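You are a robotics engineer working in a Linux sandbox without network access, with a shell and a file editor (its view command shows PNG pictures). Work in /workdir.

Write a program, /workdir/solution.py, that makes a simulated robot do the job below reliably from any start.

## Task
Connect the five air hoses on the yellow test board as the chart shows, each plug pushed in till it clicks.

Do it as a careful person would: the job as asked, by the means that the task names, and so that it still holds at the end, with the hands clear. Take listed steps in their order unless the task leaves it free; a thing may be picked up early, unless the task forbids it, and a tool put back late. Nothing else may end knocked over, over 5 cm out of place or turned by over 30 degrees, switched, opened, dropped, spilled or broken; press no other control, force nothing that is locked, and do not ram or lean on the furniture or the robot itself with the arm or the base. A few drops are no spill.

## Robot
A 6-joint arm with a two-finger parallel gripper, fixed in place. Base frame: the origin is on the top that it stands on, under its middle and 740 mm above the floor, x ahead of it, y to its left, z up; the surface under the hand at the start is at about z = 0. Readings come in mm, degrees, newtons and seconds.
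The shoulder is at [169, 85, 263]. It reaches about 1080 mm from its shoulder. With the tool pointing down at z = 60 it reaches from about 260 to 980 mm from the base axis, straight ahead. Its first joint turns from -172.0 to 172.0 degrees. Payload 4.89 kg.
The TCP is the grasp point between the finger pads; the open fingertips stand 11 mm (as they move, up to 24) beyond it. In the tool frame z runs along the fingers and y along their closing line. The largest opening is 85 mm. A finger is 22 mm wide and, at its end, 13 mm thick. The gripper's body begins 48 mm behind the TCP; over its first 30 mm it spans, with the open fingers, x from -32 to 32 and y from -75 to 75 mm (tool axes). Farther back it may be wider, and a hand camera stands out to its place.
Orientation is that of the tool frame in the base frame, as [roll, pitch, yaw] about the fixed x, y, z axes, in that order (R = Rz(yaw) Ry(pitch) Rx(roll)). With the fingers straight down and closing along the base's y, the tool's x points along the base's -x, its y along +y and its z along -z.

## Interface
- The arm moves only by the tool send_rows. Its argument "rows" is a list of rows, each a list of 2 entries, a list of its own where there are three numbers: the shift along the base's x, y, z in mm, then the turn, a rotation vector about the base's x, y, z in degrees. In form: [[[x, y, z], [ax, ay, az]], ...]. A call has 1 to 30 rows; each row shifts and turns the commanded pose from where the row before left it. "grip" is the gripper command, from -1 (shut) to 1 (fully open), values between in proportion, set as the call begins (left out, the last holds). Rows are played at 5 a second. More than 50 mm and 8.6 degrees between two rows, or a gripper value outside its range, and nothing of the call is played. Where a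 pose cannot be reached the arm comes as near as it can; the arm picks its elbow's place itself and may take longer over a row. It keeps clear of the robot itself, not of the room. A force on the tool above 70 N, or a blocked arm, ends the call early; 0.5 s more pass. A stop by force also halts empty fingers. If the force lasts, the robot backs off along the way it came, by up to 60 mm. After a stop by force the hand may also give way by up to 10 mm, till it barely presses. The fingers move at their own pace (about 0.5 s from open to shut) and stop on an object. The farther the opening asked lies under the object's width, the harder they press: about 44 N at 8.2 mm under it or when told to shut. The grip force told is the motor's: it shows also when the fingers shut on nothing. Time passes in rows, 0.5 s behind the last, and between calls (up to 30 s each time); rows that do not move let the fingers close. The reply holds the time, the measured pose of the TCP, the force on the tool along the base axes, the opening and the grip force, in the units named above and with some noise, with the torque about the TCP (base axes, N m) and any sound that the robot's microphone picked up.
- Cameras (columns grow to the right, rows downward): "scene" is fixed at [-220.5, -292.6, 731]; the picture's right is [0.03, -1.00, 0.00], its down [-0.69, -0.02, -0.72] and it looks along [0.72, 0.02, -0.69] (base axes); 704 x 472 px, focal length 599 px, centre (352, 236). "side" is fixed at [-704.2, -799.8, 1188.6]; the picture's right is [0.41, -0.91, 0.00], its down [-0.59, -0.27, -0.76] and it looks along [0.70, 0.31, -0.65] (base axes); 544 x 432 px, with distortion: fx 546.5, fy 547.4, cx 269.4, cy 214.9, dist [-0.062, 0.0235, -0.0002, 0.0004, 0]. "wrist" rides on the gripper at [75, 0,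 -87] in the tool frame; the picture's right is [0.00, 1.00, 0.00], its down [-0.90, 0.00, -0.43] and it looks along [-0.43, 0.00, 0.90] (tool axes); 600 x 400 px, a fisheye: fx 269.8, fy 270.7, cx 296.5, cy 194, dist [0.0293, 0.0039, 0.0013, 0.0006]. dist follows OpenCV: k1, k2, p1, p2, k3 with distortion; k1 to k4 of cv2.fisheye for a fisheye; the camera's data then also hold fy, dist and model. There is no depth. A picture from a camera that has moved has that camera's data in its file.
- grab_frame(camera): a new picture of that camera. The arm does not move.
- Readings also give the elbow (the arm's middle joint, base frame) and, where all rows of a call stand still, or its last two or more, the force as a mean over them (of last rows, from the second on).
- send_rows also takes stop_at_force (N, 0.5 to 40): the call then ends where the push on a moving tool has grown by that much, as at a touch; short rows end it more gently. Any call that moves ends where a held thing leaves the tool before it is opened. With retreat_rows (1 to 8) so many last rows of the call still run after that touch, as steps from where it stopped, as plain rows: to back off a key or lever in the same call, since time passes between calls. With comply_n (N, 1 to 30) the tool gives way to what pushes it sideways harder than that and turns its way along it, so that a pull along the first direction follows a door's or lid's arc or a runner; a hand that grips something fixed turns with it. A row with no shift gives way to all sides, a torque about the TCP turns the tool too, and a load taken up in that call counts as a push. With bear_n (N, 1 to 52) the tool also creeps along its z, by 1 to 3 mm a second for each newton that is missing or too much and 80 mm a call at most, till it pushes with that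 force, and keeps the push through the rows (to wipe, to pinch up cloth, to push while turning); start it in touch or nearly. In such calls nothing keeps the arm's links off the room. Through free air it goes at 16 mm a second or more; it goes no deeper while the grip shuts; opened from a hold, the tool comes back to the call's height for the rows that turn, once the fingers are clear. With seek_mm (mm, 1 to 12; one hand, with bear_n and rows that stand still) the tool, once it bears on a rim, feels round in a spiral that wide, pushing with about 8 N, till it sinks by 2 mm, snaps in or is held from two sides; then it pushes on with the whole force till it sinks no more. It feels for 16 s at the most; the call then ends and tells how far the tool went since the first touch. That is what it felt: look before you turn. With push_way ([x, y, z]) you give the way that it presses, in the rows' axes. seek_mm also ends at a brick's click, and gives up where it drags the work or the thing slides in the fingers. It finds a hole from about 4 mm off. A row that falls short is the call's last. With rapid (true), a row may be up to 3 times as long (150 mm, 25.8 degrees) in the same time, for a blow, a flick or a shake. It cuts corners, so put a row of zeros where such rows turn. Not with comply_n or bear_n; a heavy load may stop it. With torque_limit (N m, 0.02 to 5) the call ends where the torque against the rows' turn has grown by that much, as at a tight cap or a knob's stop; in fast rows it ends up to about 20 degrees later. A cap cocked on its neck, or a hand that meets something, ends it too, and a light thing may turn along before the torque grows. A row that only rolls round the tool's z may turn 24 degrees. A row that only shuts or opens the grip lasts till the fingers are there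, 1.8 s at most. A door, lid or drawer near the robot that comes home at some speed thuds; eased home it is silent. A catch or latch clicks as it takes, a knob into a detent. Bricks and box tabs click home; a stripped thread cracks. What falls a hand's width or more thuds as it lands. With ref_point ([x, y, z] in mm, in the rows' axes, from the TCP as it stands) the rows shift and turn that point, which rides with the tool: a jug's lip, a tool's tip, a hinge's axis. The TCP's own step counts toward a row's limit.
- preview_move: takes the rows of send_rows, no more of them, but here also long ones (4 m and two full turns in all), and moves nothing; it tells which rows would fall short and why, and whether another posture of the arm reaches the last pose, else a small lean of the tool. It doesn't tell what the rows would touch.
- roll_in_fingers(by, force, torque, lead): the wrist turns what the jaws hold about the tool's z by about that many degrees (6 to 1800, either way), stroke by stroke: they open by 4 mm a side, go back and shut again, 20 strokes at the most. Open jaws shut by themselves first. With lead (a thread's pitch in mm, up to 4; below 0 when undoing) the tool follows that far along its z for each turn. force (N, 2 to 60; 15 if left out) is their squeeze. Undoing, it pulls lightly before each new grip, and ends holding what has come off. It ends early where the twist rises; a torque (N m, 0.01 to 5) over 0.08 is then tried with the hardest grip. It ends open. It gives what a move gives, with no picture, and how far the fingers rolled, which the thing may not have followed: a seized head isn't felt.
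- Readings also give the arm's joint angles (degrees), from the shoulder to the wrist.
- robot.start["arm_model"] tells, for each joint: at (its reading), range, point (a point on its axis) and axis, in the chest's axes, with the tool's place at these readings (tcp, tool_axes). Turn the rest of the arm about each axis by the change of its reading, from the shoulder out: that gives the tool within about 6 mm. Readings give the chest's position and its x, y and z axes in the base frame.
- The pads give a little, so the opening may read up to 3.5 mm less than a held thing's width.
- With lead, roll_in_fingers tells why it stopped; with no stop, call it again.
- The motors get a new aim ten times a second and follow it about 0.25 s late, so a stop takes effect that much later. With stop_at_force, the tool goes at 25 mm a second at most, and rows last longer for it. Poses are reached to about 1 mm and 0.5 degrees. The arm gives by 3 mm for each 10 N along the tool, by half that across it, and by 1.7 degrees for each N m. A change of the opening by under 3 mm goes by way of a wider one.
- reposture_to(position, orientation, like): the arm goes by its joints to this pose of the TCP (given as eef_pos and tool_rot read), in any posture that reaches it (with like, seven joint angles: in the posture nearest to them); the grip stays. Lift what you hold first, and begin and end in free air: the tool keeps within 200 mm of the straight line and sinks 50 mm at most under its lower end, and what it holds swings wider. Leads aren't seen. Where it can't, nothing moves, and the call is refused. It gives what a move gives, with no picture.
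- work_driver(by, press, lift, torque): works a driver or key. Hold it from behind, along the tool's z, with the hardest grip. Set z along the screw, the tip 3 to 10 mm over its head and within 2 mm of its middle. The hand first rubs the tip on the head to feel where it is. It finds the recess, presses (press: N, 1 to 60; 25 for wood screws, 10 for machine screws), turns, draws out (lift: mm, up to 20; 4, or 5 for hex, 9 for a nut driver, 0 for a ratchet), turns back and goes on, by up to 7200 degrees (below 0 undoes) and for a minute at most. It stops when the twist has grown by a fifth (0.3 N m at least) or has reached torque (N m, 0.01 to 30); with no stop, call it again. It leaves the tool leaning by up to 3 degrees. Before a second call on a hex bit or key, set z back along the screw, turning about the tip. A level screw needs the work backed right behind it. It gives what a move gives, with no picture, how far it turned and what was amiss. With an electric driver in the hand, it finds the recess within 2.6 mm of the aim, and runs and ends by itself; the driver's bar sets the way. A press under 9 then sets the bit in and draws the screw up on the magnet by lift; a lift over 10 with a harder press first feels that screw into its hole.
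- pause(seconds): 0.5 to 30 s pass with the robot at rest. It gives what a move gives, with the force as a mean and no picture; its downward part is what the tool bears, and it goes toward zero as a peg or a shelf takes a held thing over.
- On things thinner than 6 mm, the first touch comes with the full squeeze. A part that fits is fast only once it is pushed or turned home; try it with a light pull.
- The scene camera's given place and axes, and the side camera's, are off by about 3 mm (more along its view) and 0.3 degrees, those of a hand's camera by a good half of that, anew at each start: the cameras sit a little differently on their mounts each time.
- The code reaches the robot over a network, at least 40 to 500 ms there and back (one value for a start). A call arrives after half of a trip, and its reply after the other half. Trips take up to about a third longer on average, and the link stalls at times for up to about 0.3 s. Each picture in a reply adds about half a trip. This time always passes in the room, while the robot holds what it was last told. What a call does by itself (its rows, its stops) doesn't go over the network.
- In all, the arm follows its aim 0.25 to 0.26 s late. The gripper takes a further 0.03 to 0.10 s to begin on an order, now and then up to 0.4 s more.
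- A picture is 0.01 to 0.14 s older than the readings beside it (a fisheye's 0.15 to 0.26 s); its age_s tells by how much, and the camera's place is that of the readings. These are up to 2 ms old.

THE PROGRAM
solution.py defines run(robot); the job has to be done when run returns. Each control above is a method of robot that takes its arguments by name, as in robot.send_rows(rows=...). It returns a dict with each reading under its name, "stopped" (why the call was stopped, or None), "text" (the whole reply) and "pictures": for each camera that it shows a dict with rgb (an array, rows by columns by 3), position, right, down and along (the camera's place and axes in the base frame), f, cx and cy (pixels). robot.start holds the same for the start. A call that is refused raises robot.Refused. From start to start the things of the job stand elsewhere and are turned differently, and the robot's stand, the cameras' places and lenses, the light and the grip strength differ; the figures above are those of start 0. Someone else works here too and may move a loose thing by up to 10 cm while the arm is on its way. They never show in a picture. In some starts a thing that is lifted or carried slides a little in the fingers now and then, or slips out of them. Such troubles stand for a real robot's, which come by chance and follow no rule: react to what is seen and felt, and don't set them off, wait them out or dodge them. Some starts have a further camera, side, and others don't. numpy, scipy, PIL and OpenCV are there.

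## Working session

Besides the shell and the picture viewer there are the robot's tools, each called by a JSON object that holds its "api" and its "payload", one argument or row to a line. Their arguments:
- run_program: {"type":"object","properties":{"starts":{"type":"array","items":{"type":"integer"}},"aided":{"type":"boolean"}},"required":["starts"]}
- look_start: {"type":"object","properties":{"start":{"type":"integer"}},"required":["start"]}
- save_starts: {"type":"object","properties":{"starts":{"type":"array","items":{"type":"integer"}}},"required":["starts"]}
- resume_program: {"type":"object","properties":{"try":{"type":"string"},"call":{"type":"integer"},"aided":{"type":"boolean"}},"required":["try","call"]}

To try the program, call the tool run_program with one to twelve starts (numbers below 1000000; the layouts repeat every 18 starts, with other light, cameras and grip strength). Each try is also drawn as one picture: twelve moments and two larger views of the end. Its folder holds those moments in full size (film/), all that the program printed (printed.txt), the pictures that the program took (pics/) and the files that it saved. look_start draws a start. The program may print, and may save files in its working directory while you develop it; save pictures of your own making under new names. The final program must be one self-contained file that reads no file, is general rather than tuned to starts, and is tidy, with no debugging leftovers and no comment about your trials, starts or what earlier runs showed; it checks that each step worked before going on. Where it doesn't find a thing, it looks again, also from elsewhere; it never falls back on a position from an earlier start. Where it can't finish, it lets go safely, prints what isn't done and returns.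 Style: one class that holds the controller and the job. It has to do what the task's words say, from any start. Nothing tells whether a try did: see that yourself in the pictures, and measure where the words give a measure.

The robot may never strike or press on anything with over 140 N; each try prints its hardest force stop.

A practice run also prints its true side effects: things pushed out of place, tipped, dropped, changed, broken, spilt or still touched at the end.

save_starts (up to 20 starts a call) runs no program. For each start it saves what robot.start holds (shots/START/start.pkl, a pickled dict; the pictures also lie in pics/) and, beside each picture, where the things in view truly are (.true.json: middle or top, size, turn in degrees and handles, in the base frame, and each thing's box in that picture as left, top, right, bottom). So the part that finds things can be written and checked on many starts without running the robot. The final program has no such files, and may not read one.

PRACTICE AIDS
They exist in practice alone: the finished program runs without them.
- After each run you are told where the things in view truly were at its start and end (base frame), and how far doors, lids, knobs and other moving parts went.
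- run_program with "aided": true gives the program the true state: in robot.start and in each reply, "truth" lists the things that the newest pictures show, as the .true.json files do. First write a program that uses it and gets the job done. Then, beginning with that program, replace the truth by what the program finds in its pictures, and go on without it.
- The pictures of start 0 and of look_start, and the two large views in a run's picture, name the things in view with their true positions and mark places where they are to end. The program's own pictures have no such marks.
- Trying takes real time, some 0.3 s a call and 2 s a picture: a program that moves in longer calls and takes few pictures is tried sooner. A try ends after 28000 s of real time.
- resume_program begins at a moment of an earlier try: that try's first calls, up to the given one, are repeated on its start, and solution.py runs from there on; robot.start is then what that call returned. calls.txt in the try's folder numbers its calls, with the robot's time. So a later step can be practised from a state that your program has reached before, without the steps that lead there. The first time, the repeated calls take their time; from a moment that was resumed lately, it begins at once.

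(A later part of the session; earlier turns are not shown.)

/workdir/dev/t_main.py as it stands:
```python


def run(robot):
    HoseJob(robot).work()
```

```bash
cd /workdir/dev; ls; wc -l p*.py t_main.py; cat p1_head.py
```

```text
ba.py
base.py
build.sh
cam.py
drift.py
e1.py
e2.py
e3.py
e4.py
ev.sh
fake.py
fakeall.sh
mont.py
o1.py
o10.py
o11.py
o12.py
o13.py
o14.py
o15.py
o16.py
o17.py
o18.py
o19.py
o2.py
o20.py
o21.py
o22.py
o23.py
o24.py
o25.py
o26.py
o27.py
o28.py
o29.py
o3.py
o30.py
o31.py
o32.py
o33.py
o4.py
o5.py
o6.py
o7.py
o8.py
o9.py
old_p1_d.py
old_p1_e.py
old_p1_head_f.py
old_p1_head_g.py
old_p2_d.py
old_p2_e.py
old_p2_vision_f.py
old_p2_vision_g.py
old_p3_ctrl_f.py
old_p3_ctrl_g.py
old_p3_e.py
old_p4_a.py
old_p4_b.py
old_p4_c.py
old_p4_d.py
old_p4_e.py
old_p4_job_f.py
old_p4_job_g.py
p1_head.py
p2_vision.py
p3_ctrl.py
p4_job.py
pushes.sh
sub.py
t_exp.py
t_main.py
t_survey.py
tri.py
viz.py
   350 p1_head.py
   292 p2_vision.py
   333 p3_ctrl.py
   843 p4_job.py
     4 t_main.py
  1822 total
"""Connect the five air hoses on the yellow test board as the air plan chart shows.

Lengths are in mm, angles in degrees. Once the board is found, all places are in its frame: the origin lies
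on the table under valve 3, x runs toward the lift cylinder, y toward the chart and z up.
"""
from contextlib import contextmanager
from functools import cache
from itertools import combinations, product
from types import SimpleNamespace

import cv2
import numpy as np
from scipy.ndimage import gaussian_filter1d, median_filter, minimum_filter1d
from scipy.optimize import least_squares
from scipy.spatial.distance import cdist
from scipy.spatial.transform import Rotation

UP = np.array([0.0, 0.0, 1.0])
MOST_STEPS, MOST_SETBACKS = 60, 12

# The chart: which hose joins which valve to which port.
PLAN = {
    "yellow": ("valve 3", "VACUUM"),
    "green": ("valve 1", "SWING A"),
    "orange": ("valve 2", "SWING B"),
    "red": ("valve 4", "LIFT UP"),
    "blue": ("valve 5", "LIFT DOWN"),
}
# A connected hose is in the hand's way at the sockets of these others, so they come first.
COMES_AFTER = {"yellow": (), "green": ("yellow",), "orange": ("yellow", "green"), "red": (), "blue": ("red",)}
HUES = {"red": (-16, 11), "orange": (12, 30), "yellow": (33, 72), "green": (100, 170), "blue": (204, 230)}

# The board: the mouths of its sockets, and its solid parts as lowest and highest corners.
SOCKETS = {name: np.array(place, float) for name, place in {
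    "valve 1": (-80, 0, 52), "valve 2": (-40, 0, 52), "valve 3": (0, 0, 52), "valve 4": (40, 0, 52),
    "valve 5": (80, 0, 52), "SWING A": (-285, 59, 58), "SWING B": (-235, 59, 58), "VACUUM": (-150, 69, 48),
    "LIFT UP": (170, 59, 58), "LIFT DOWN": (275, 59, 58)}.items()}
BOARD_PARTS = np.array([
    [(-330, -47, 0), (330, 103, 6)], [(-110, -41, 0), (110, 49, 14)], [(-96, -38, 0), (96, 48, 44)],
    [(-310, 22, 0), (-210, 88, 50)], [(-210, 45, 0), (-190, 65, 38)], [(-174, 31, 0), (-126, 91, 40)],
    [(-126, 60, 0), (-88, 78, 32)], [(146, 24, 0), (299, 88, 50)], [(299, 50, 0), (330, 62, 34)]], float)
# The robot's own plate and the mast on it, in the base frame.
ROBOT_PLATE = np.array([(-120, -208, 0), (153, 140, 101)], float)
ROBOT_MAST, MAST_RADIUS = np.array([-80.0, -168.0]), 40.0

# A plug, along its axis from the middle of its square body toward the tip.
BODY_HALF = np.array([10.0, 7.0, 7.0])
TIP, TAIL = 23.0, -20.0
# How high over its socket's mouth a seated plug has the middle of its body, and that of its metal collar.
SEATED, COLLAR = 11.0, 26.7
# The tip's end, and how far from a socket's axis it is when it touches the socket's outside.
TIP_LEVER, TOUCH_GAP = 21.0, 10.8
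HOSE_RADIUS, HOSE_LENGTH = 3.2, 340.0
# The free end of a hose hangs so far behind a plug that dips so much, and rests so far from a seated plug.
HANG_REACH, HANG_DIP, LANDING_REACH = 160.0, 48.0, 265.0
# Seen from that plug it lies on one of these bearings, and drifts by one of these parts of the plug's turn.
BEARINGS, DRIFTS = np.arange(153.0, 394.0, 6.0), np.array([0.1, 0.3, 0.5, 0.7])
# To lay a hose down, its plug follows this path (reach, height, dip), which keeps the free end trailing.
TRAIL = 60.0
TRAILING_PATH = ((220, 255, 38), (305, 195, 28), (370, 130, 18), (410, 70, 9), (430, 16, 0))

# The hand: the reach of the fingertips, the opening for a pick, and balls (x, y, z, radius) round its body.
FINGER_REACH, FINGER_HALF_WIDTH, FINGER_THICK = 24.3, 11.0, 13.0
PICK_OPENING, BACK_OFF = 26.0, 55.0
SLANTS, PINCH_SLANTS = (42.0, 49.0, 35.0, 56.0), (80.0, 90.0, 68.0)
HAND_BALLS = np.array([
    (0, 27, -28, 17), (0, -27, -28, 17), (0, 61, -42, 16), (0, -61, -42, 16), (0, 58, -68, 18), (0, -58, -68, 18),
    (0, 25, -65, 24), (0, -25, -65, 24), (0, 0, -75, 32), (0, 0, -105, 39), (0, 0, -135, 40), (0, 0, -165, 41),
    (0, 0, -200, 45), (0, 0, -242, 52), (0, 0, -270, 48), (85, 0, -100, 20), (55, 0, -114, 10),
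    (-40, 0, -100, 25)], float)


def unit(v):
    return v / np.maximum(np.linalg.norm(v, axis=-1, keepdims=True), 1e-9)


def heading(azimuth, dip=0.0):
    """The unit vector at this azimuth that dips so far below the level."""
    a, d = np.radians(azimuth), np.radians(dip)
    return np.stack(np.broadcast_arrays(np.cos(a) * np.cos(d), np.sin(a) * np.cos(d), -np.sin(d)), -1)


def azimuth_of(v):
    return np.degrees(np.arctan2(v[..., 1], v[..., 0]))


def dip_of(v):
    return np.degrees(np.arctan2(-v[2], np.hypot(v[0], v[1])))


def wrap(angle):
    return (angle + 180.0) % 360.0 - 180.0


def turn(axis, angle):
    return Rotation.from_rotvec(np.asarray(axis, float) * angle, degrees=True).as_matrix()


def tool_axes(azimuth, tilt):
    """Tool axes as columns: the camera on the side of the azimuth, the fingers swung toward it by the tilt."""
    x, z = heading(azimuth, -tilt), heading(azimuth, 90.0 - tilt)
    return np.stack([x, np.cross(z, x), z], -1)


def box_distance(points, box):
    """Signed distance of points from an upright box."""
    beyond = np.maximum(box[0] - points, points - box[1])
    return np.linalg.norm(np.maximum(beyond, 0), axis=-1) + np.minimum(beyond.max(-1), 0)


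def ramp(value, low, high):
    return np.clip((value - low) / (high - low), 0, 1)


def spread(*options):
    """All combinations of some options, one array for each."""
    return np.array(list(product(*options)), float).T


def finger_lead(slant, lift):
    """How far past a plug's middle slanting fingers may end, so that they won't meet the rim of its socket."""
    return np.minimum(7.5 - (2.7 - lift) * np.tan(np.radians(np.minimum(slant, max(SLANTS)))), 5)


def usual_hold(slant):
    """How a plug sits in fingers that slant so much against it."""
    axis, back = heading(0, slant - 90), heading(0, slant)
    return SimpleNamespace(place=FINGER_REACH * UP - finger_lead(slant, -2) * axis + 2 * back, slant=slant)


def corrected_hold(hold, offset, lean):
    """The hold of an upright plug whose tip stands farther toward the hand, and which leans so much that way."""
    shift = (offset - TIP_LEVER * np.sin(np.radians(lean))) * tool_axes(0, -hold.slant)[0]
    return SimpleNamespace(**{**vars(hold), "place": hold.place + shift, "slant": hold.slant + lean})


def held_pose(hold, centre, azimuth, dip):
    """The tool pose that has a held plug at this place, dipping so far, the camera toward the azimuth."""
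    rotation = tool_axes(azimuth, 90 - hold.slant - dip)
    return centre - rotation @ hold.place, rotation


def socket_pose(hold, socket, azimuth, depth):
    """The tool pose that has a held plug upright, its tip so deep in a socket."""
    return held_pose(hold, SOCKETS[socket] + (TIP - depth) * UP, azimuth, 90.0)


def hanging_place(spot, facing, height):
    """Where to hold a plug so that the other end of its hose hangs over a spot."""
    return spot * (1, 1, 0) + HANG_REACH * heading(facing) + np.multiply.outer(height, UP)


def landing_spot(socket, bearing):
    return SOCKETS[socket] * (1, 1, 0) + LANDING_REACH * heading(bearing)


def bearing_of(socket, place):
    return wrap(azimuth_of(place - SOCKETS[socket]) - 270) + 270


def drifted(socket, bearing, turns):
    """The bearings to which a free plug may slide as the other is turned over a socket; the board's edge stops it."""
    angle = np.degrees(np.arcsin((SOCKETS[socket][1] - BOARD_PARTS[0, 0, 1] + 10) / LANDING_REACH))
    stops = np.array([180 + angle, 360 - angle])
    at_board = np.abs(landing_spot(socket, stops)[:, 0]) < BOARD_PARTS[0, 1, 0]
    return np.clip(bearing + np.multiply.outer(turns, DRIFTS), *np.where(at_board, stops, BEARINGS[[0, -1]]))


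def crowding(azimuth, trailing):
    """The cost of having the hand on the side to which the held hose trails."""
    return np.maximum(85 - np.abs(wrap(azimuth - trailing)), 0) ** 2 / 200


def turning_cost(angle):
    """The cost of turning a plug so far that it drags the free end of its hose along."""
    return np.maximum(np.abs(angle) - 60, 0) ** 2 / 300


def hose_bow(socket, plug, axis):
    """Points along a hose that rises from a socket and bows over to a plug with this middle and axis."""
    start, end = SOCKETS[socket] + (SEATED - TAIL) * UP, plug + TAIL * axis
    t = np.linspace(0, 1, 24)[:, None]
    for handle in range(40, 260, 5):
        curve = ((1 - t) ** 3 * start + 3 * t * (1 - t) ** 2 * (start + handle * UP)
                 + 3 * t * t * (1 - t) * (end - handle * axis) + t ** 3 * end)
        if np.linalg.norm(np.diff(curve, axis=0), axis=1).sum() >= HOSE_LENGTH:
            break
    return curve


def hose_curtain(bow):
    """Points in and under a bow, where the hand could hook it, and how far the hose may stray from each."""
    top = bow[1::2]
    points = np.concatenate([top - drop * UP for drop in (0, 35, 70)])
    stray = np.tile(0.15 * np.maximum(top[:, 2] - 90, 0), 3)
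    wanted = (points[:, 2] > 85) | (np.arange(len(points)) < len(top))
    return points[wanted], stray[wanted]


def finger_points(opening, step=8.0):
    """Points in the outer ends of both fingers, in the tool frame."""
    def span(start, end):
        return np.linspace(start, end, 1 + int(np.ceil(abs(end - start) / step)))

    return np.array([(x, side * y, z) for side in (-1, 1) for y in span(opening / 2, opening / 2 + FINGER_THICK)
                     for x in span(-FINGER_HALF_WIDTH, FINGER_HALF_WIDTH) for z in span(FINGER_REACH, 1.0)])


def balanced(rgb, balance):
    """Take a colour cast out of a picture; overexposed values have none."""
    return np.ascontiguousarray(rgb * (balance - (balance - 1) * ramp(rgb, 0.7, 1)), np.float32)


def make_view(picture, balance=1.0):
    """A picture, with its colours balanced, and its camera in the base frame."""
    u, _, v = np.linalg.svd(np.array([picture["right"], picture["down"], picture["along"]], float))
    return SimpleNamespace(
        rgb=balanced(picture["rgb"] / 255, balance),
        position=np.array(picture["position"], float), axes=u @ v,
        focal=np.array([picture["f"], picture.get("fy", picture["f"])], float),
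        centre=np.array([picture["cx"], picture["cy"]], float), fisheye=picture.get("model") == "fisheye",
        dist=np.array(picture.get("dist", [0.0] * 5), float), colours={},
        free=np.ones(picture["rgb"].shape[:2], np.float32))


def placed_view(view, origin, axes, mount):
    """The view in another frame, with the camera's mounting error (shift and turn) taken out."""
    position = view.position + mount[:3] @ view.axes
    return SimpleNamespace(**{**vars(view), "position": (position - origin) @ axes,
                              "axes": turn(mount[3:], 1.0) @ view.axes @ axes})


def project(view, points):
    q = (np.asarray(points, float) - view.position) @ view.axes.T
    k = view.dist
    if view.fisheye:
        r = np.maximum(np.hypot(q[..., 0], q[..., 1]), 1e-9)
        angle = np.arctan2(r, q[..., 2])
        s = angle * angle
        gain = angle * (1 + s * (k[0] + s * (k[1] + s * (k[2] + s * k[3])))) / r
    else:
        depth = np.maximum(q[..., 2], 1e-3)
        s = np.minimum((q[..., 0] ** 2 + q[..., 1] ** 2) / depth ** 2, 1.0)
        gain = (1 + s * (k[0] + s * (k[1] + s * k[4]))) / depth
    return q[..., :2] * gain[..., None] * view.focal + view.centre


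def sight_line(view, points):
    return unit(np.asarray(points, float) - view.position)


def sample(view, image, points):
    """The values of an image of this view where the points appear; 0 outside it."""
    uv = np.clip(project(view, points), -9999, 9999).astype(np.float32)
    flat = uv.reshape(-1, 2)
    grid = np.concatenate([flat, np.zeros((-len(flat) % 1024, 2), np.float32)]).reshape(-1, 1024, 2)
    values = cv2.remap(image, grid, None, cv2.INTER_LINEAR)
    return values.reshape(-1, *image.shape[2:])[:len(flat)].reshape(uv.shape[:-1] + image.shape[2:])


def level_grid(x_range, y_range, z, step):
    x, y = np.meshgrid(np.arange(*x_range, step), np.arange(*y_range, step))
    return np.stack([x, y, np.full(x.shape, float(z))], -1)


def hue_map(view, hues, pale=0.25, full=0.45):
    """For each pixel, from 0 to 1, how clearly it has a hue in this range. Glare makes warm hues yellower."""
    if "hsv" not in view.colours:
        hue, saturation, value = cv2.split(cv2.cvtColor(view.rgb, cv2.COLOR_RGB2HSV))
        glare = np.maximum(view.rgb.min(2) - 0.25, 0) * ramp(value, 0.75, 0.97)
        view.colours["hsv"] = hue - 40 * glare * (hue < 90), saturation, value
    hue, saturation, value = view.colours["hsv"]
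    inside = (hues[1] - hues[0]) / 2 - np.abs(wrap(hue - (hues[0] + hues[1]) / 2))
    return (ramp(inside, -2, 2) * ramp(saturation, pale, full) * ramp(value, 0.08, 0.2)).astype(np.float32)


def spot_kernel(core, ring, step):
    """A filter that gives the mean over a disc less the mean over a ring round it."""
    half = int(np.ceil(ring[1] / step))
    r = np.hypot(*np.meshgrid(*[np.arange(-half, half + 1) * step] * 2))
    disc, band = ramp(core - r, -step, step), ramp(np.minimum(r - ring[0], ring[1] - r), -step, step)
    return (disc / disc.sum() - band / band.sum()).astype(np.float32)


def find_yellow_board(views, ruled_out):
    """The rough middle and direction (either way round) of the board, and how well it showed."""
    step = 10.0
    grid = level_grid((-1300, 1300), (-1300, 1300), 5, step)
    possible = np.hypot(grid[..., 0], grid[..., 1]) < 880
    for place in ruled_out:
        possible &= np.linalg.norm(grid - place, axis=-1) > 150
    yellow = sum(sample(view, cv2.blur(hue_map(view, (32, 64)) * view.free, (3, 3)), grid) for view in views)
    x, y = np.meshgrid(*[np.arange(-40, 41) * step] * 2)
    half = (BOARD_PARTS[0, 1] - BOARD_PARTS[0, 0]) / 2
    best = (0.0, None, None)
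    for yaw in range(0, 180, 3):
        c, s, _ = heading(yaw)
        out = np.maximum(np.abs(x * c + y * s) - half[0], np.abs(y * c - x * s) - half[1])
        kernel = ((out < 0) * 1.0 - (out >= 0) * (out < 40) * 0.5) / (out < 0).sum()
        score = cv2.filter2D(yellow, -1, kernel.astype(np.float32)) * possible
        peak = np.unravel_index(score.argmax(), score.shape)
        if score[peak] > best[0]:
            best = (float(score[peak]), grid[peak] * (1, 1, 0), float(yaw))
    return best


def match_sockets(view, middle, yaw):
    """Slide the pattern of the ten sockets over the blue spots in a view: score, origin and yaw."""
    step, reach = 1.5, 80
    blue = hue_map(view, (195, 226), 0.12, 0.35)
    kernel = spot_kernel(6.5, (9.5, 13), step)
    spots = {}
    for z in {place[2] for place in SOCKETS.values()}:
        grid = level_grid((-480, 480), (-480, 480), z, step) + middle
        spots[z] = np.clip(cv2.filter2D(sample(view, blue, grid), -1, kernel), 0, 0.5)
    best = (0.0, None, None)
    for guess in np.add.outer([yaw, yaw + 180], np.arange(-10, 10.1, 0.4)).ravel():
        axes = turn(UP, guess)
        total = 0
        for place in SOCKETS.values():
            column, row = np.round(((axes @ place)[:2] + 480) / step).astype(int)
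            total = total + spots[place[2]][row - reach:row + reach + 1, column - reach:column + reach + 1]
        row, column = np.unravel_index(total.argmax(), total.shape)
        if total[row, column] > best[0]:
            best = (float(total[row, column]), middle + np.array([column - reach, row - reach, 0]) * step, guess)
    return best


def find_bore(view, mouth):
    """The pixel of the dark bore in the blue ring of the socket near this place, or None."""
    step = 0.25
    grid = level_grid((-12, 12.1), (-12, 12.1), 0, step)
    if sample(view, view.free, mouth + grid[::16, ::16]).min() < 0.5:
        return None
    rgb = sample(view, view.rgb, mouth + grid)
    blueness = (rgb[..., 2] - rgb[..., 0]) / (rgb[..., 2] + rgb[..., 0] + 0.08)
    score = cv2.filter2D(blueness, -1, -spot_kernel(3.2, (4.3, 6.0), step))
    score[np.hypot(grid[..., 0], grid[..., 1]) > 5.5] = 0
    if score.max() < 0.1:
        return None
    weight = np.maximum(score - 0.85 * score.max(), 0)
    return project(view, mouth + (grid * weight[..., None]).sum((0, 1)) / weight.sum())


def free_pixels(view, opening):
    """1 where the hand camera sees past the hand and its lens's rim."""
    rows, columns = np.indices(view.rgb.shape[:2])
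    right, down = (columns - view.centre[0]) / view.focal[0], (rows - view.centre[1]) / view.focal[1]
    hand = (down > 0.33) | ((down > 0.06) & (np.abs(right) < 0.11 + 0.0042 * opening + 0.55 * (down - 0.06)))
    return ((np.hypot(right, down) < 1.08) & ~hand).astype(np.float32)
```

```bash
cd /workdir/dev; cat p3_ctrl.py
```

```text
class HoseJob:
    """Drives the arm and does the job."""

    def __init__(self, robot):
        self.robot = robot
        self.reading = robot.start
        self.origin, self.axes = np.zeros(3), np.eye(3)
        self.mount = np.zeros(6)
        self.balance = 1.0
        self.board_found = self.calibrated = False
        self.table_edge = None
        self.opening = float(robot.start["opening"])
        self.heard = ""
        self.hold = None
        self.seated = {}
        self.bows = {}
        self.lines = {}
        self.landings = dict.fromkeys(PLAN, 270.0)
        self.refused = []
        self.shifted = []
        self.planned = {}
        self.botched = []
        self.pressed = []
        self.setbacks = 0
        self.tries = dict.fromkeys(PLAN, 0)
        self.unseen = dict.fromkeys(PLAN, 0)
        self.doubt = False
        self.read_arm(robot.start)

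    # The arm's geometry

    def read_arm(self, start):
        model = start["arm_model"]
        point, axis = np.array(model["point"], float), np.array(model["axis"], float)
        point += start["chest position"]
        tcp = np.array(model["tcp"], float) + start["chest position"]

        def flat_length(v):
            return np.linalg.norm(v - (v @ axis[1]) * axis[1])

        self.arm = SimpleNamespace(
            pivot=point[0], side=(point[5] - point[0]) @ axis[1], upper=flat_length(point[3] - point[1]),
            fore=flat_length(point[4] - point[3]), wrist=abs((tcp - point[5]) @ axis[5]),
            tool=abs((tcp - point[5]) @ axis[6]), ranges=np.delete(np.array(model["range"], float), 2, 0))

    def wrist_axes(self, positions, fingers):
        """For TCP places and finger directions in the base frame: the wrist's place and the arm's axes there."""
        wrist = positions - self.arm.tool * fingers
        out = wrist - self.arm.pivot
        radius = np.maximum(np.hypot(out[:, 0], out[:, 1]), self.arm.side + 1)
        swing = azimuth_of(out) - np.degrees(np.arcsin(self.arm.side / radius))
        left = heading(swing + 90)
        return wrist, swing, left, unit(np.cross(left, fingers))

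    def posture(self, positions, rotations):
        """Joint angles (elbow up), how many degrees the nearest is from its end, and balls round the arm."""
        arm = self.arm
        positions, rotations = positions @ self.axes.T + self.origin, self.axes @ rotations
        x, z = rotations[:, :, 0], rotations[:, :, 2]
        wrist, swing, left, back = self.wrist_axes(positions, z)
        ahead = heading(swing)
        knuckle = wrist + arm.wrist * back
        out, high = ((knuckle - arm.pivot) * ahead).sum(1), knuckle[:, 2] - arm.pivot[2]
        bend = np.arccos(np.clip((out ** 2 + high ** 2 - arm.upper ** 2 - arm.fore ** 2)
                                 / (2 * arm.upper * arm.fore), -1, 1))
        lean = np.arctan2(out, high) - np.arctan2(arm.fore * np.sin(bend), arm.upper + arm.fore * np.cos(bend))
        pitch = np.arctan2(back[:, 2], -(back * ahead).sum(1))
        joints = np.degrees(np.stack([
            np.radians(wrap(swing)), lean, bend, lean + bend - pitch, np.arccos(np.clip((z * left).sum(1), -1, 1)),
            np.arctan2((x * np.cross(z, back)).sum(1), (x * back).sum(1))], 1))
        spare = np.minimum(joints - arm.ranges[:, 0], arm.ranges[:, 1] - joints)
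        spare[:, 1] = np.minimum(spare[:, 1], joints[:, 1] + 58)
        spare[:, 2] = np.minimum(joints[:, 2] - 14, 159.3 - joints[:, 2])
        spare[:, 4] = np.minimum(spare[:, 4], np.minimum(joints[:, 4], 180 - joints[:, 4]) - 18)
        elbow = arm.pivot + arm.upper * (np.sin(lean)[:, None] * ahead + np.cos(lean)[:, None] * UP)
        inner = knuckle - (arm.side - 7) * left
        balls = [knuckle + 40 * back, knuckle, (knuckle + wrist) / 2, (knuckle + inner) / 2, inner,
                 0.8 * inner + 0.2 * elbow, 0.6 * inner + 0.4 * elbow, 0.3 * inner + 0.7 * elbow]
        balls += [elbow + side * left for side in (7, 70, 120, 155)]
        upper = [arm.pivot + 138 * left + part * (elbow - arm.pivot) for part in (0, 0.25, 0.5, 0.75)]
        return (joints, spare.min(1), (np.stack(balls, 1) - self.origin) @ self.axes,
                (np.stack(upper, 1) - self.origin) @ self.axes)

    # Clearance

    @contextmanager
    def ignoring(self, colour, socket=None):
        """Leave the bow of a hose, and the plug in a socket, out of the clearances for a while."""
        bows, seated = self.bows, self.seated
        self.bows = {other: bow for other, bow in bows.items() if other != colour}
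        self.seated = {other: hose for other, hose in seated.items() if other != socket}
        try:
            yield
        finally:
            self.bows, self.seated = bows, seated

    def room_distance(self, points):
        """Distance of points from all that is fixed: table, board, seated plugs, chart, walls, the robot's foot."""
        base = points @ self.axes.T + self.origin
        column = np.hypot(base[..., 0] - self.arm.pivot[0], base[..., 1] - self.arm.pivot[1]) - 72
        distance = np.minimum(box_distance(base, ROBOT_PLATE), np.maximum(column, base[..., 2] - 340))
        mast = np.linalg.norm(base[..., :2] - ROBOT_MAST, axis=-1) - MAST_RADIUS
        distance = np.minimum(distance, np.minimum(mast, points[..., 2]))
        if not self.board_found:
            return distance
        x, y, z = points[..., 0], points[..., 1], points[..., 2]
        chart = np.maximum((108 + 0.3 * z - y) * 0.95, z - 270)
        distance = np.minimum(distance, np.minimum(chart, np.minimum(390 - y, 590 - x)))
        low = z < 170
        near, nearest = points[low], distance[low]
        for part in BOARD_PARTS:
            nearest = np.minimum(nearest, box_distance(near, part))
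        for name, mouth in SOCKETS.items():
            top = mouth[2] + (SEATED - TAIL if name in self.seated else 0)
            off = np.hypot(near[:, 0] - mouth[0], near[:, 1] - mouth[1]) - 8.5
            nearest = np.minimum(nearest, np.maximum(off, near[:, 2] - top))
        distance[low] = nearest
        return distance

    def clearances(self, positions, rotations, opening=PICK_OPENING, slack=0.0):
        """For many poses: joints, spare joint travel, room at the fingertips and the rest, depth into hose bows."""
        joints, spare, arm_balls, upper_arm = self.posture(positions, rotations)
        fingers = positions[:, None] + finger_points(opening) @ rotations.transpose(0, 2, 1)
        hand = positions[:, None] + HAND_BALLS[:, :3] @ rotations.transpose(0, 2, 1)
        balls = np.concatenate([hand, arm_balls], 1)
        radii = np.concatenate([HAND_BALLS[:, 3], [48.0] * 8, [62.0] * 4])
        body = (self.room_distance(balls) - radii).min(1)
        own = np.linalg.norm(hand[:, :, None] - upper_arm[:, None], axis=-1) - HAND_BALLS[:, 3, None] - 66
        brush = np.zeros(len(positions))
        for colour, bow in self.bows.items():
            curtain, stray = hose_curtain(bow)
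            margin = slack + stray + (10 if len(self.seated_ends(colour)) == 2 else 18)
            gap = cdist(balls.reshape(-1, 3), curtain).reshape(len(balls), -1, len(curtain)) - radii[:, None]
            tips = cdist(fingers[:, ::7].reshape(-1, 3), curtain).reshape(len(balls), -1, len(curtain))
            brush += (np.clip(margin - np.minimum(gap.min(1), tips.min(1)), 0, 50) ** 2).sum(1) / 120
        return SimpleNamespace(joints=joints, spare=spare, tips=self.room_distance(fingers).min(1),
                               body=np.minimum(body, own.min((1, 2))), brush=brush)

    def pose_costs(self, positions, rotations, tips=15.0, body=12.0, opening=PICK_OPENING, slack=0.0):
        """A cost for each pose, infinite where the arm can't or mustn't go, and the joint angles."""
        room = self.clearances(np.asarray(positions), np.asarray(rotations), opening, slack)
        cost = room.brush + 0.5 * np.maximum(12 - room.spare, 0) + 0.3 * np.maximum(25 - room.body, 0)
        return np.where((room.spare > 3) & (room.tips >= tips) & (room.body >= body), cost, np.inf), room.joints

    # Moving

    @property
    def pose(self):
        rotation = Rotation.from_euler("xyz", self.reading["tool_rot"], degrees=True).as_matrix()
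        return (np.array(self.reading["eef_pos"], float) - self.origin) @ self.axes, self.axes.T @ rotation

    def send(self, rows, **options):
        self.reading = self.robot.send_rows(rows=rows, **options)
        self.heard += " " + str(self.reading.get("heard") or "")
        return self.reading["stopped"]

    def rest(self, rows=1, **options):
        return self.send([[[0, 0, 0], [0, 0, 0]]] * rows, **options)

    def set_opening(self, opening):
        self.opening = opening
        self.rest(3, grip=opening / 42.5 - 1)

    def trace(self, poses, shift=30.0, swing=7.5):
        """Closely spaced poses along straight legs, rolling the wrist the way round that its range allows."""
        positions, rotations = [poses[0][0][None]], [poses[0][1][None]]
        rolls = self.posture(np.array([p for p, _ in poses]), np.array([r for _, r in poses]))[0][:, 5]
        for (p0, r0), (p1, r1), roll0, roll1 in zip(poses, poses[1:], rolls, rolls[1:]):
            t = np.linspace(0, 1, 61)[:, None]
            places, z = p0 + t * (p1 - p0), unit(r0[:, 2] + t * (r1[:, 2] - r0[:, 2]))
            back = self.wrist_axes(places @ self.axes.T + self.origin, z @ self.axes.T)[3] @ self.axes
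            roll = np.radians(roll0 + t * (roll1 - roll0))
            x = np.cos(roll) * back + np.sin(roll) * np.cross(z, back)
            frames = np.stack([x, np.cross(z, x), z], -1)
            turns = np.degrees(np.arccos(np.clip(((frames[1:] * frames[:-1]).sum((1, 2)) - 1) / 2, -1, 1)))
            effort = np.r_[0, np.cumsum(np.maximum(turns / swing, np.linalg.norm(p1 - p0) / 60 / shift) + 1e-9)]
            marks = np.interp(np.linspace(0, effort[-1], int(effort[-1]) + 2)[1:], effort, np.arange(61))
            low = np.minimum(marks.astype(int), 59)
            u, _, v = np.linalg.svd(frames[low] + (marks - low)[:, None, None] * (frames[low + 1] - frames[low]))
            positions.append(p0 + marks[:, None] / 60 * (p1 - p0))
            rotations.append(u @ v)
        return np.concatenate(positions), np.concatenate(rotations)

    def path_cost(self, poses, margin=15.0):
        """Length plus brushing of a path; infinite if it comes closer to things than its own ends do."""
        positions, rotations = self.trace(poses, 20.0, 10.0)
        room = self.clearances(positions, rotations, self.opening, margin)
        for values, wanted in ((room.spare, 2.0), (room.tips, margin), (room.body, margin)):
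            if values.min() < min(wanted, values[0], values[-1]) - 1:
                return np.inf
        return 0.3 * len(positions) + 0.5 * room.brush.sum()

    def follow(self, poses, shift=30.0, swing=7.5, settle=1, **options):
        """Go through these poses; gives the reason if the move was stopped."""
        positions, rotations = self.trace([self.pose] + list(poses), shift, swing)
        shifts = np.diff(positions, axis=0) @ self.axes.T
        turns = Rotation.from_matrix(rotations[1:] @ rotations[:-1].transpose(0, 2, 1)).as_rotvec(degrees=True)
        rows = [[s.tolist(), t.tolist()] for s, t in zip(shifts, turns @ self.axes.T)]
        rows += [[[0, 0, 0], [0, 0, 0]]] * settle
        for first in range(0, len(rows), 30):
            stopped = self.send(rows[first:first + 30], **options)
            if stopped:
                return stopped
            if np.linalg.norm(self.pose[0] - positions[min(first + 30, len(shifts))]) > 12:
                return "the arm fell short"
        return None

    def move(self, poses, shift=30.0, swing=7.5, **options):
        stopped = self.follow(poses, shift, swing, **options)
        if stopped:
            raise RuntimeError(f"a move ended early ({stopped})")

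    def route(self, start, goal):
        """The cheapest of a few ways between two poses: its cost and its poses."""
        ways = [[goal]]
        for height, forward in product((150, 240, 310), (0, 140)):
            over = [(np.array([p[0], min(p[1], -forward) if forward else p[1], max(p[2], height)]), r)
                    for p, r in (start, goal)]
            ways += [[over[0], over[1], goal], [over[0], goal], [over[1], goal]]
        costs = [self.path_cost([start] + way) for way in ways]
        if min(costs) == np.inf:
            for x, height, azimuth in product((-60, 120), (220, 300), (110, 180, 250)):
                ways.append([(np.array([x, -150.0, height]), tool_axes(azimuth, 0)), goal])
                costs.append(self.path_cost([start] + ways[-1]))
        return min(costs), ways[int(np.argmin(costs))]

    def travel(self, poses, costs=0.0):
        """Take the empty hand to the handiest of these poses; gives its index."""
        if not len(poses):
            raise RuntimeError("no pose to go to")
        positions, rotations = np.array([p for p, _ in poses]), np.array([r for _, r in poses])
        total, joints = self.pose_costs(positions, rotations, slack=15.0)
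        total = 2 * total + costs + np.abs(joints[:, 5] - self.reading["joint angles"][-1]) / 40
        for index in np.argsort(total)[:6]:
            if total[index] < np.inf:
                cost, way = self.route(self.pose, poses[index])
                if cost < np.inf:
                    self.move(way, 35.0, 8.0, settle=2)
                    return index
        raise RuntimeError("no clear way for the arm")

    # Looking

    def placed(self, view):
        return placed_view(view, self.origin, self.axes, self.mount)

    def raw_look(self):
        reply = self.robot.grab_frame(camera="wrist")
        self.truth = reply.get("truth")
        self.heard += " " + str(reply.get("heard") or "")
        view = make_view(reply["pictures"]["wrist"], self.balance)
        view.raw = reply["pictures"]["wrist"]["rgb"]
        view.free = free_pixels(view, self.reading["opening"])
        return view

    def look(self):
        return self.placed(self.raw_look())

    @staticmethod
    def viewpoint(eye, target, azimuth):
        """The pose that puts the hand camera at the eye, with the target a little above the picture's middle."""
        sight = unit(np.asarray(target, float) - eye)
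        y = unit(np.cross(sight, heading(azimuth)))
        z = turn(y, 14.0) @ sight
        rotation = np.stack([np.cross(y, z), y, z], -1)
        return eye - rotation @ (75.0, 0.0, -87.0), rotation

    def look_at(self, target, offsets, azimuths, costs=None):
        """Move the hand camera to one of these offsets from the target; earlier entries are preferred."""
        costs = 4.0 * np.arange(len(offsets)) if costs is None else costs
        choices = list(product(enumerate(offsets), enumerate(azimuths)))
        target = np.asarray(target, float)
        self.travel([self.viewpoint(target + offset, target, azimuth) for (_, offset), (_, azimuth) in choices],
                    np.array([costs[i] + 2.0 * j for (i, _), (j, _) in choices]))

    def locate_board(self):
        """Find the board by its colour, then fix it, and the hand camera's mounting, by the sockets."""
        self.origin, self.axes, self.board_found, self.balance = np.zeros(3), np.eye(3), False, 1.0
        views = [make_view(picture) for name, picture in self.robot.start["pictures"].items() if name != "wrist"]
        position, rotation = self.pose
        self.opening = PICK_OPENING
        self.move([(np.r_[position[:2], max(position[2], 340.0)], rotation)], 25.0, grip=PICK_OPENING / 42.5 - 1)
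        ruled_out = []
        for swing in (None, 0, 90, -90):
            if swing is not None:
                self.travel([(np.r_[position[:2], 400.0], tool_axes(azimuth_of(-position) + swing, 0))])
                views += [self.raw_look(), make_view(self.robot.grab_frame(camera="scene")["pictures"]["scene"])]
            score, middle, yaw = find_yellow_board(views, ruled_out)
            if score < 0.15:
                continue
            inward = unit((self.arm.pivot - middle) * (1, 1, 0))
            self.look_at(middle + 50 * UP, [390 * UP + back * inward for back in (0, 70, 140, 220)],
                         (yaw - 90, yaw + 90))
            views.append(self.raw_look())
            score, origin, yaw = match_sockets(views[-1], middle, yaw)
            if score > 1.5:
                self.origin, self.axes, self.board_found = origin, turn(UP, yaw), True
                table = sample(self.placed(views[-1]), views[-1].rgb, level_grid((-300, 300), (-200, -60), 0, 5))
                self.balance = 1 / np.median(table / (table.mean(-1, keepdims=True) + 1e-3), (0, 1))
                return self.calibrate()
            ruled_out.append(middle)
        raise RuntimeError("the yellow board was not found")

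    def calibrate(self):
        views = []
        for target, offset, azimuths in (
                ((-190, 40, 52), (30, -40, 200), (270, 290, 250)), ((-10, 0, 52), (0, -120, 130), (270, 250, 290)),
                ((170, 40, 52), (-50, -40, 200), (250, 230, 210)), ((30, 0, 52), (-80, -20, 170), (180, 200, 160)),
                ((-40, 0, 52), (0, -20, 200), (90, 110, 130))):
            try:
                self.look_at(target, [np.add(offset, (back, -20 * up, 40 * up))
                                      for up in (0, 1, 2) for back in (0, -60, 60)], azimuths)
                views.append(self.raw_look())
            except RuntimeError:
                continue
        for _ in range(2):
            marks = [(view, mouth, find_bore(self.placed(view), mouth)) for view in views for mouth in SOCKETS.values()
                     if np.linalg.norm(self.placed(view).position - mouth) < 300]
            marks = [mark for mark in marks if mark[2] is not None]
            if len(marks) < 10:
                raise RuntimeError("too few of the board's sockets could be seen")

            def misfit(v):
                origin, axes = self.origin + v[:3], turn(UP, v[3]) @ self.axes
                errors = [project(placed_view(view, origin, axes, v[4:]), mouth) - pixel for view, mouth, pixel in marks]
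                return np.r_[np.ravel(errors) / 0.3, (self.origin[2] + v[2]) / 0.5, v[4:7] / 2.0, v[7:] / 0.2]

            fit = least_squares(misfit, np.r_[np.zeros(4), self.mount], loss="cauchy", f_scale=2.0, diff_step=None).x
            self.origin, self.axes, self.mount = self.origin + fit[:3], turn(UP, fit[3]) @ self.axes, fit[4:]
        self.calibrated = True
        self.note("calibration", len(marks), np.median(np.abs(misfit(np.r_[np.zeros(4), self.mount]))) * 0.3, self.origin, azimuth_of(self.axes[:, 0]), self.mount)
```

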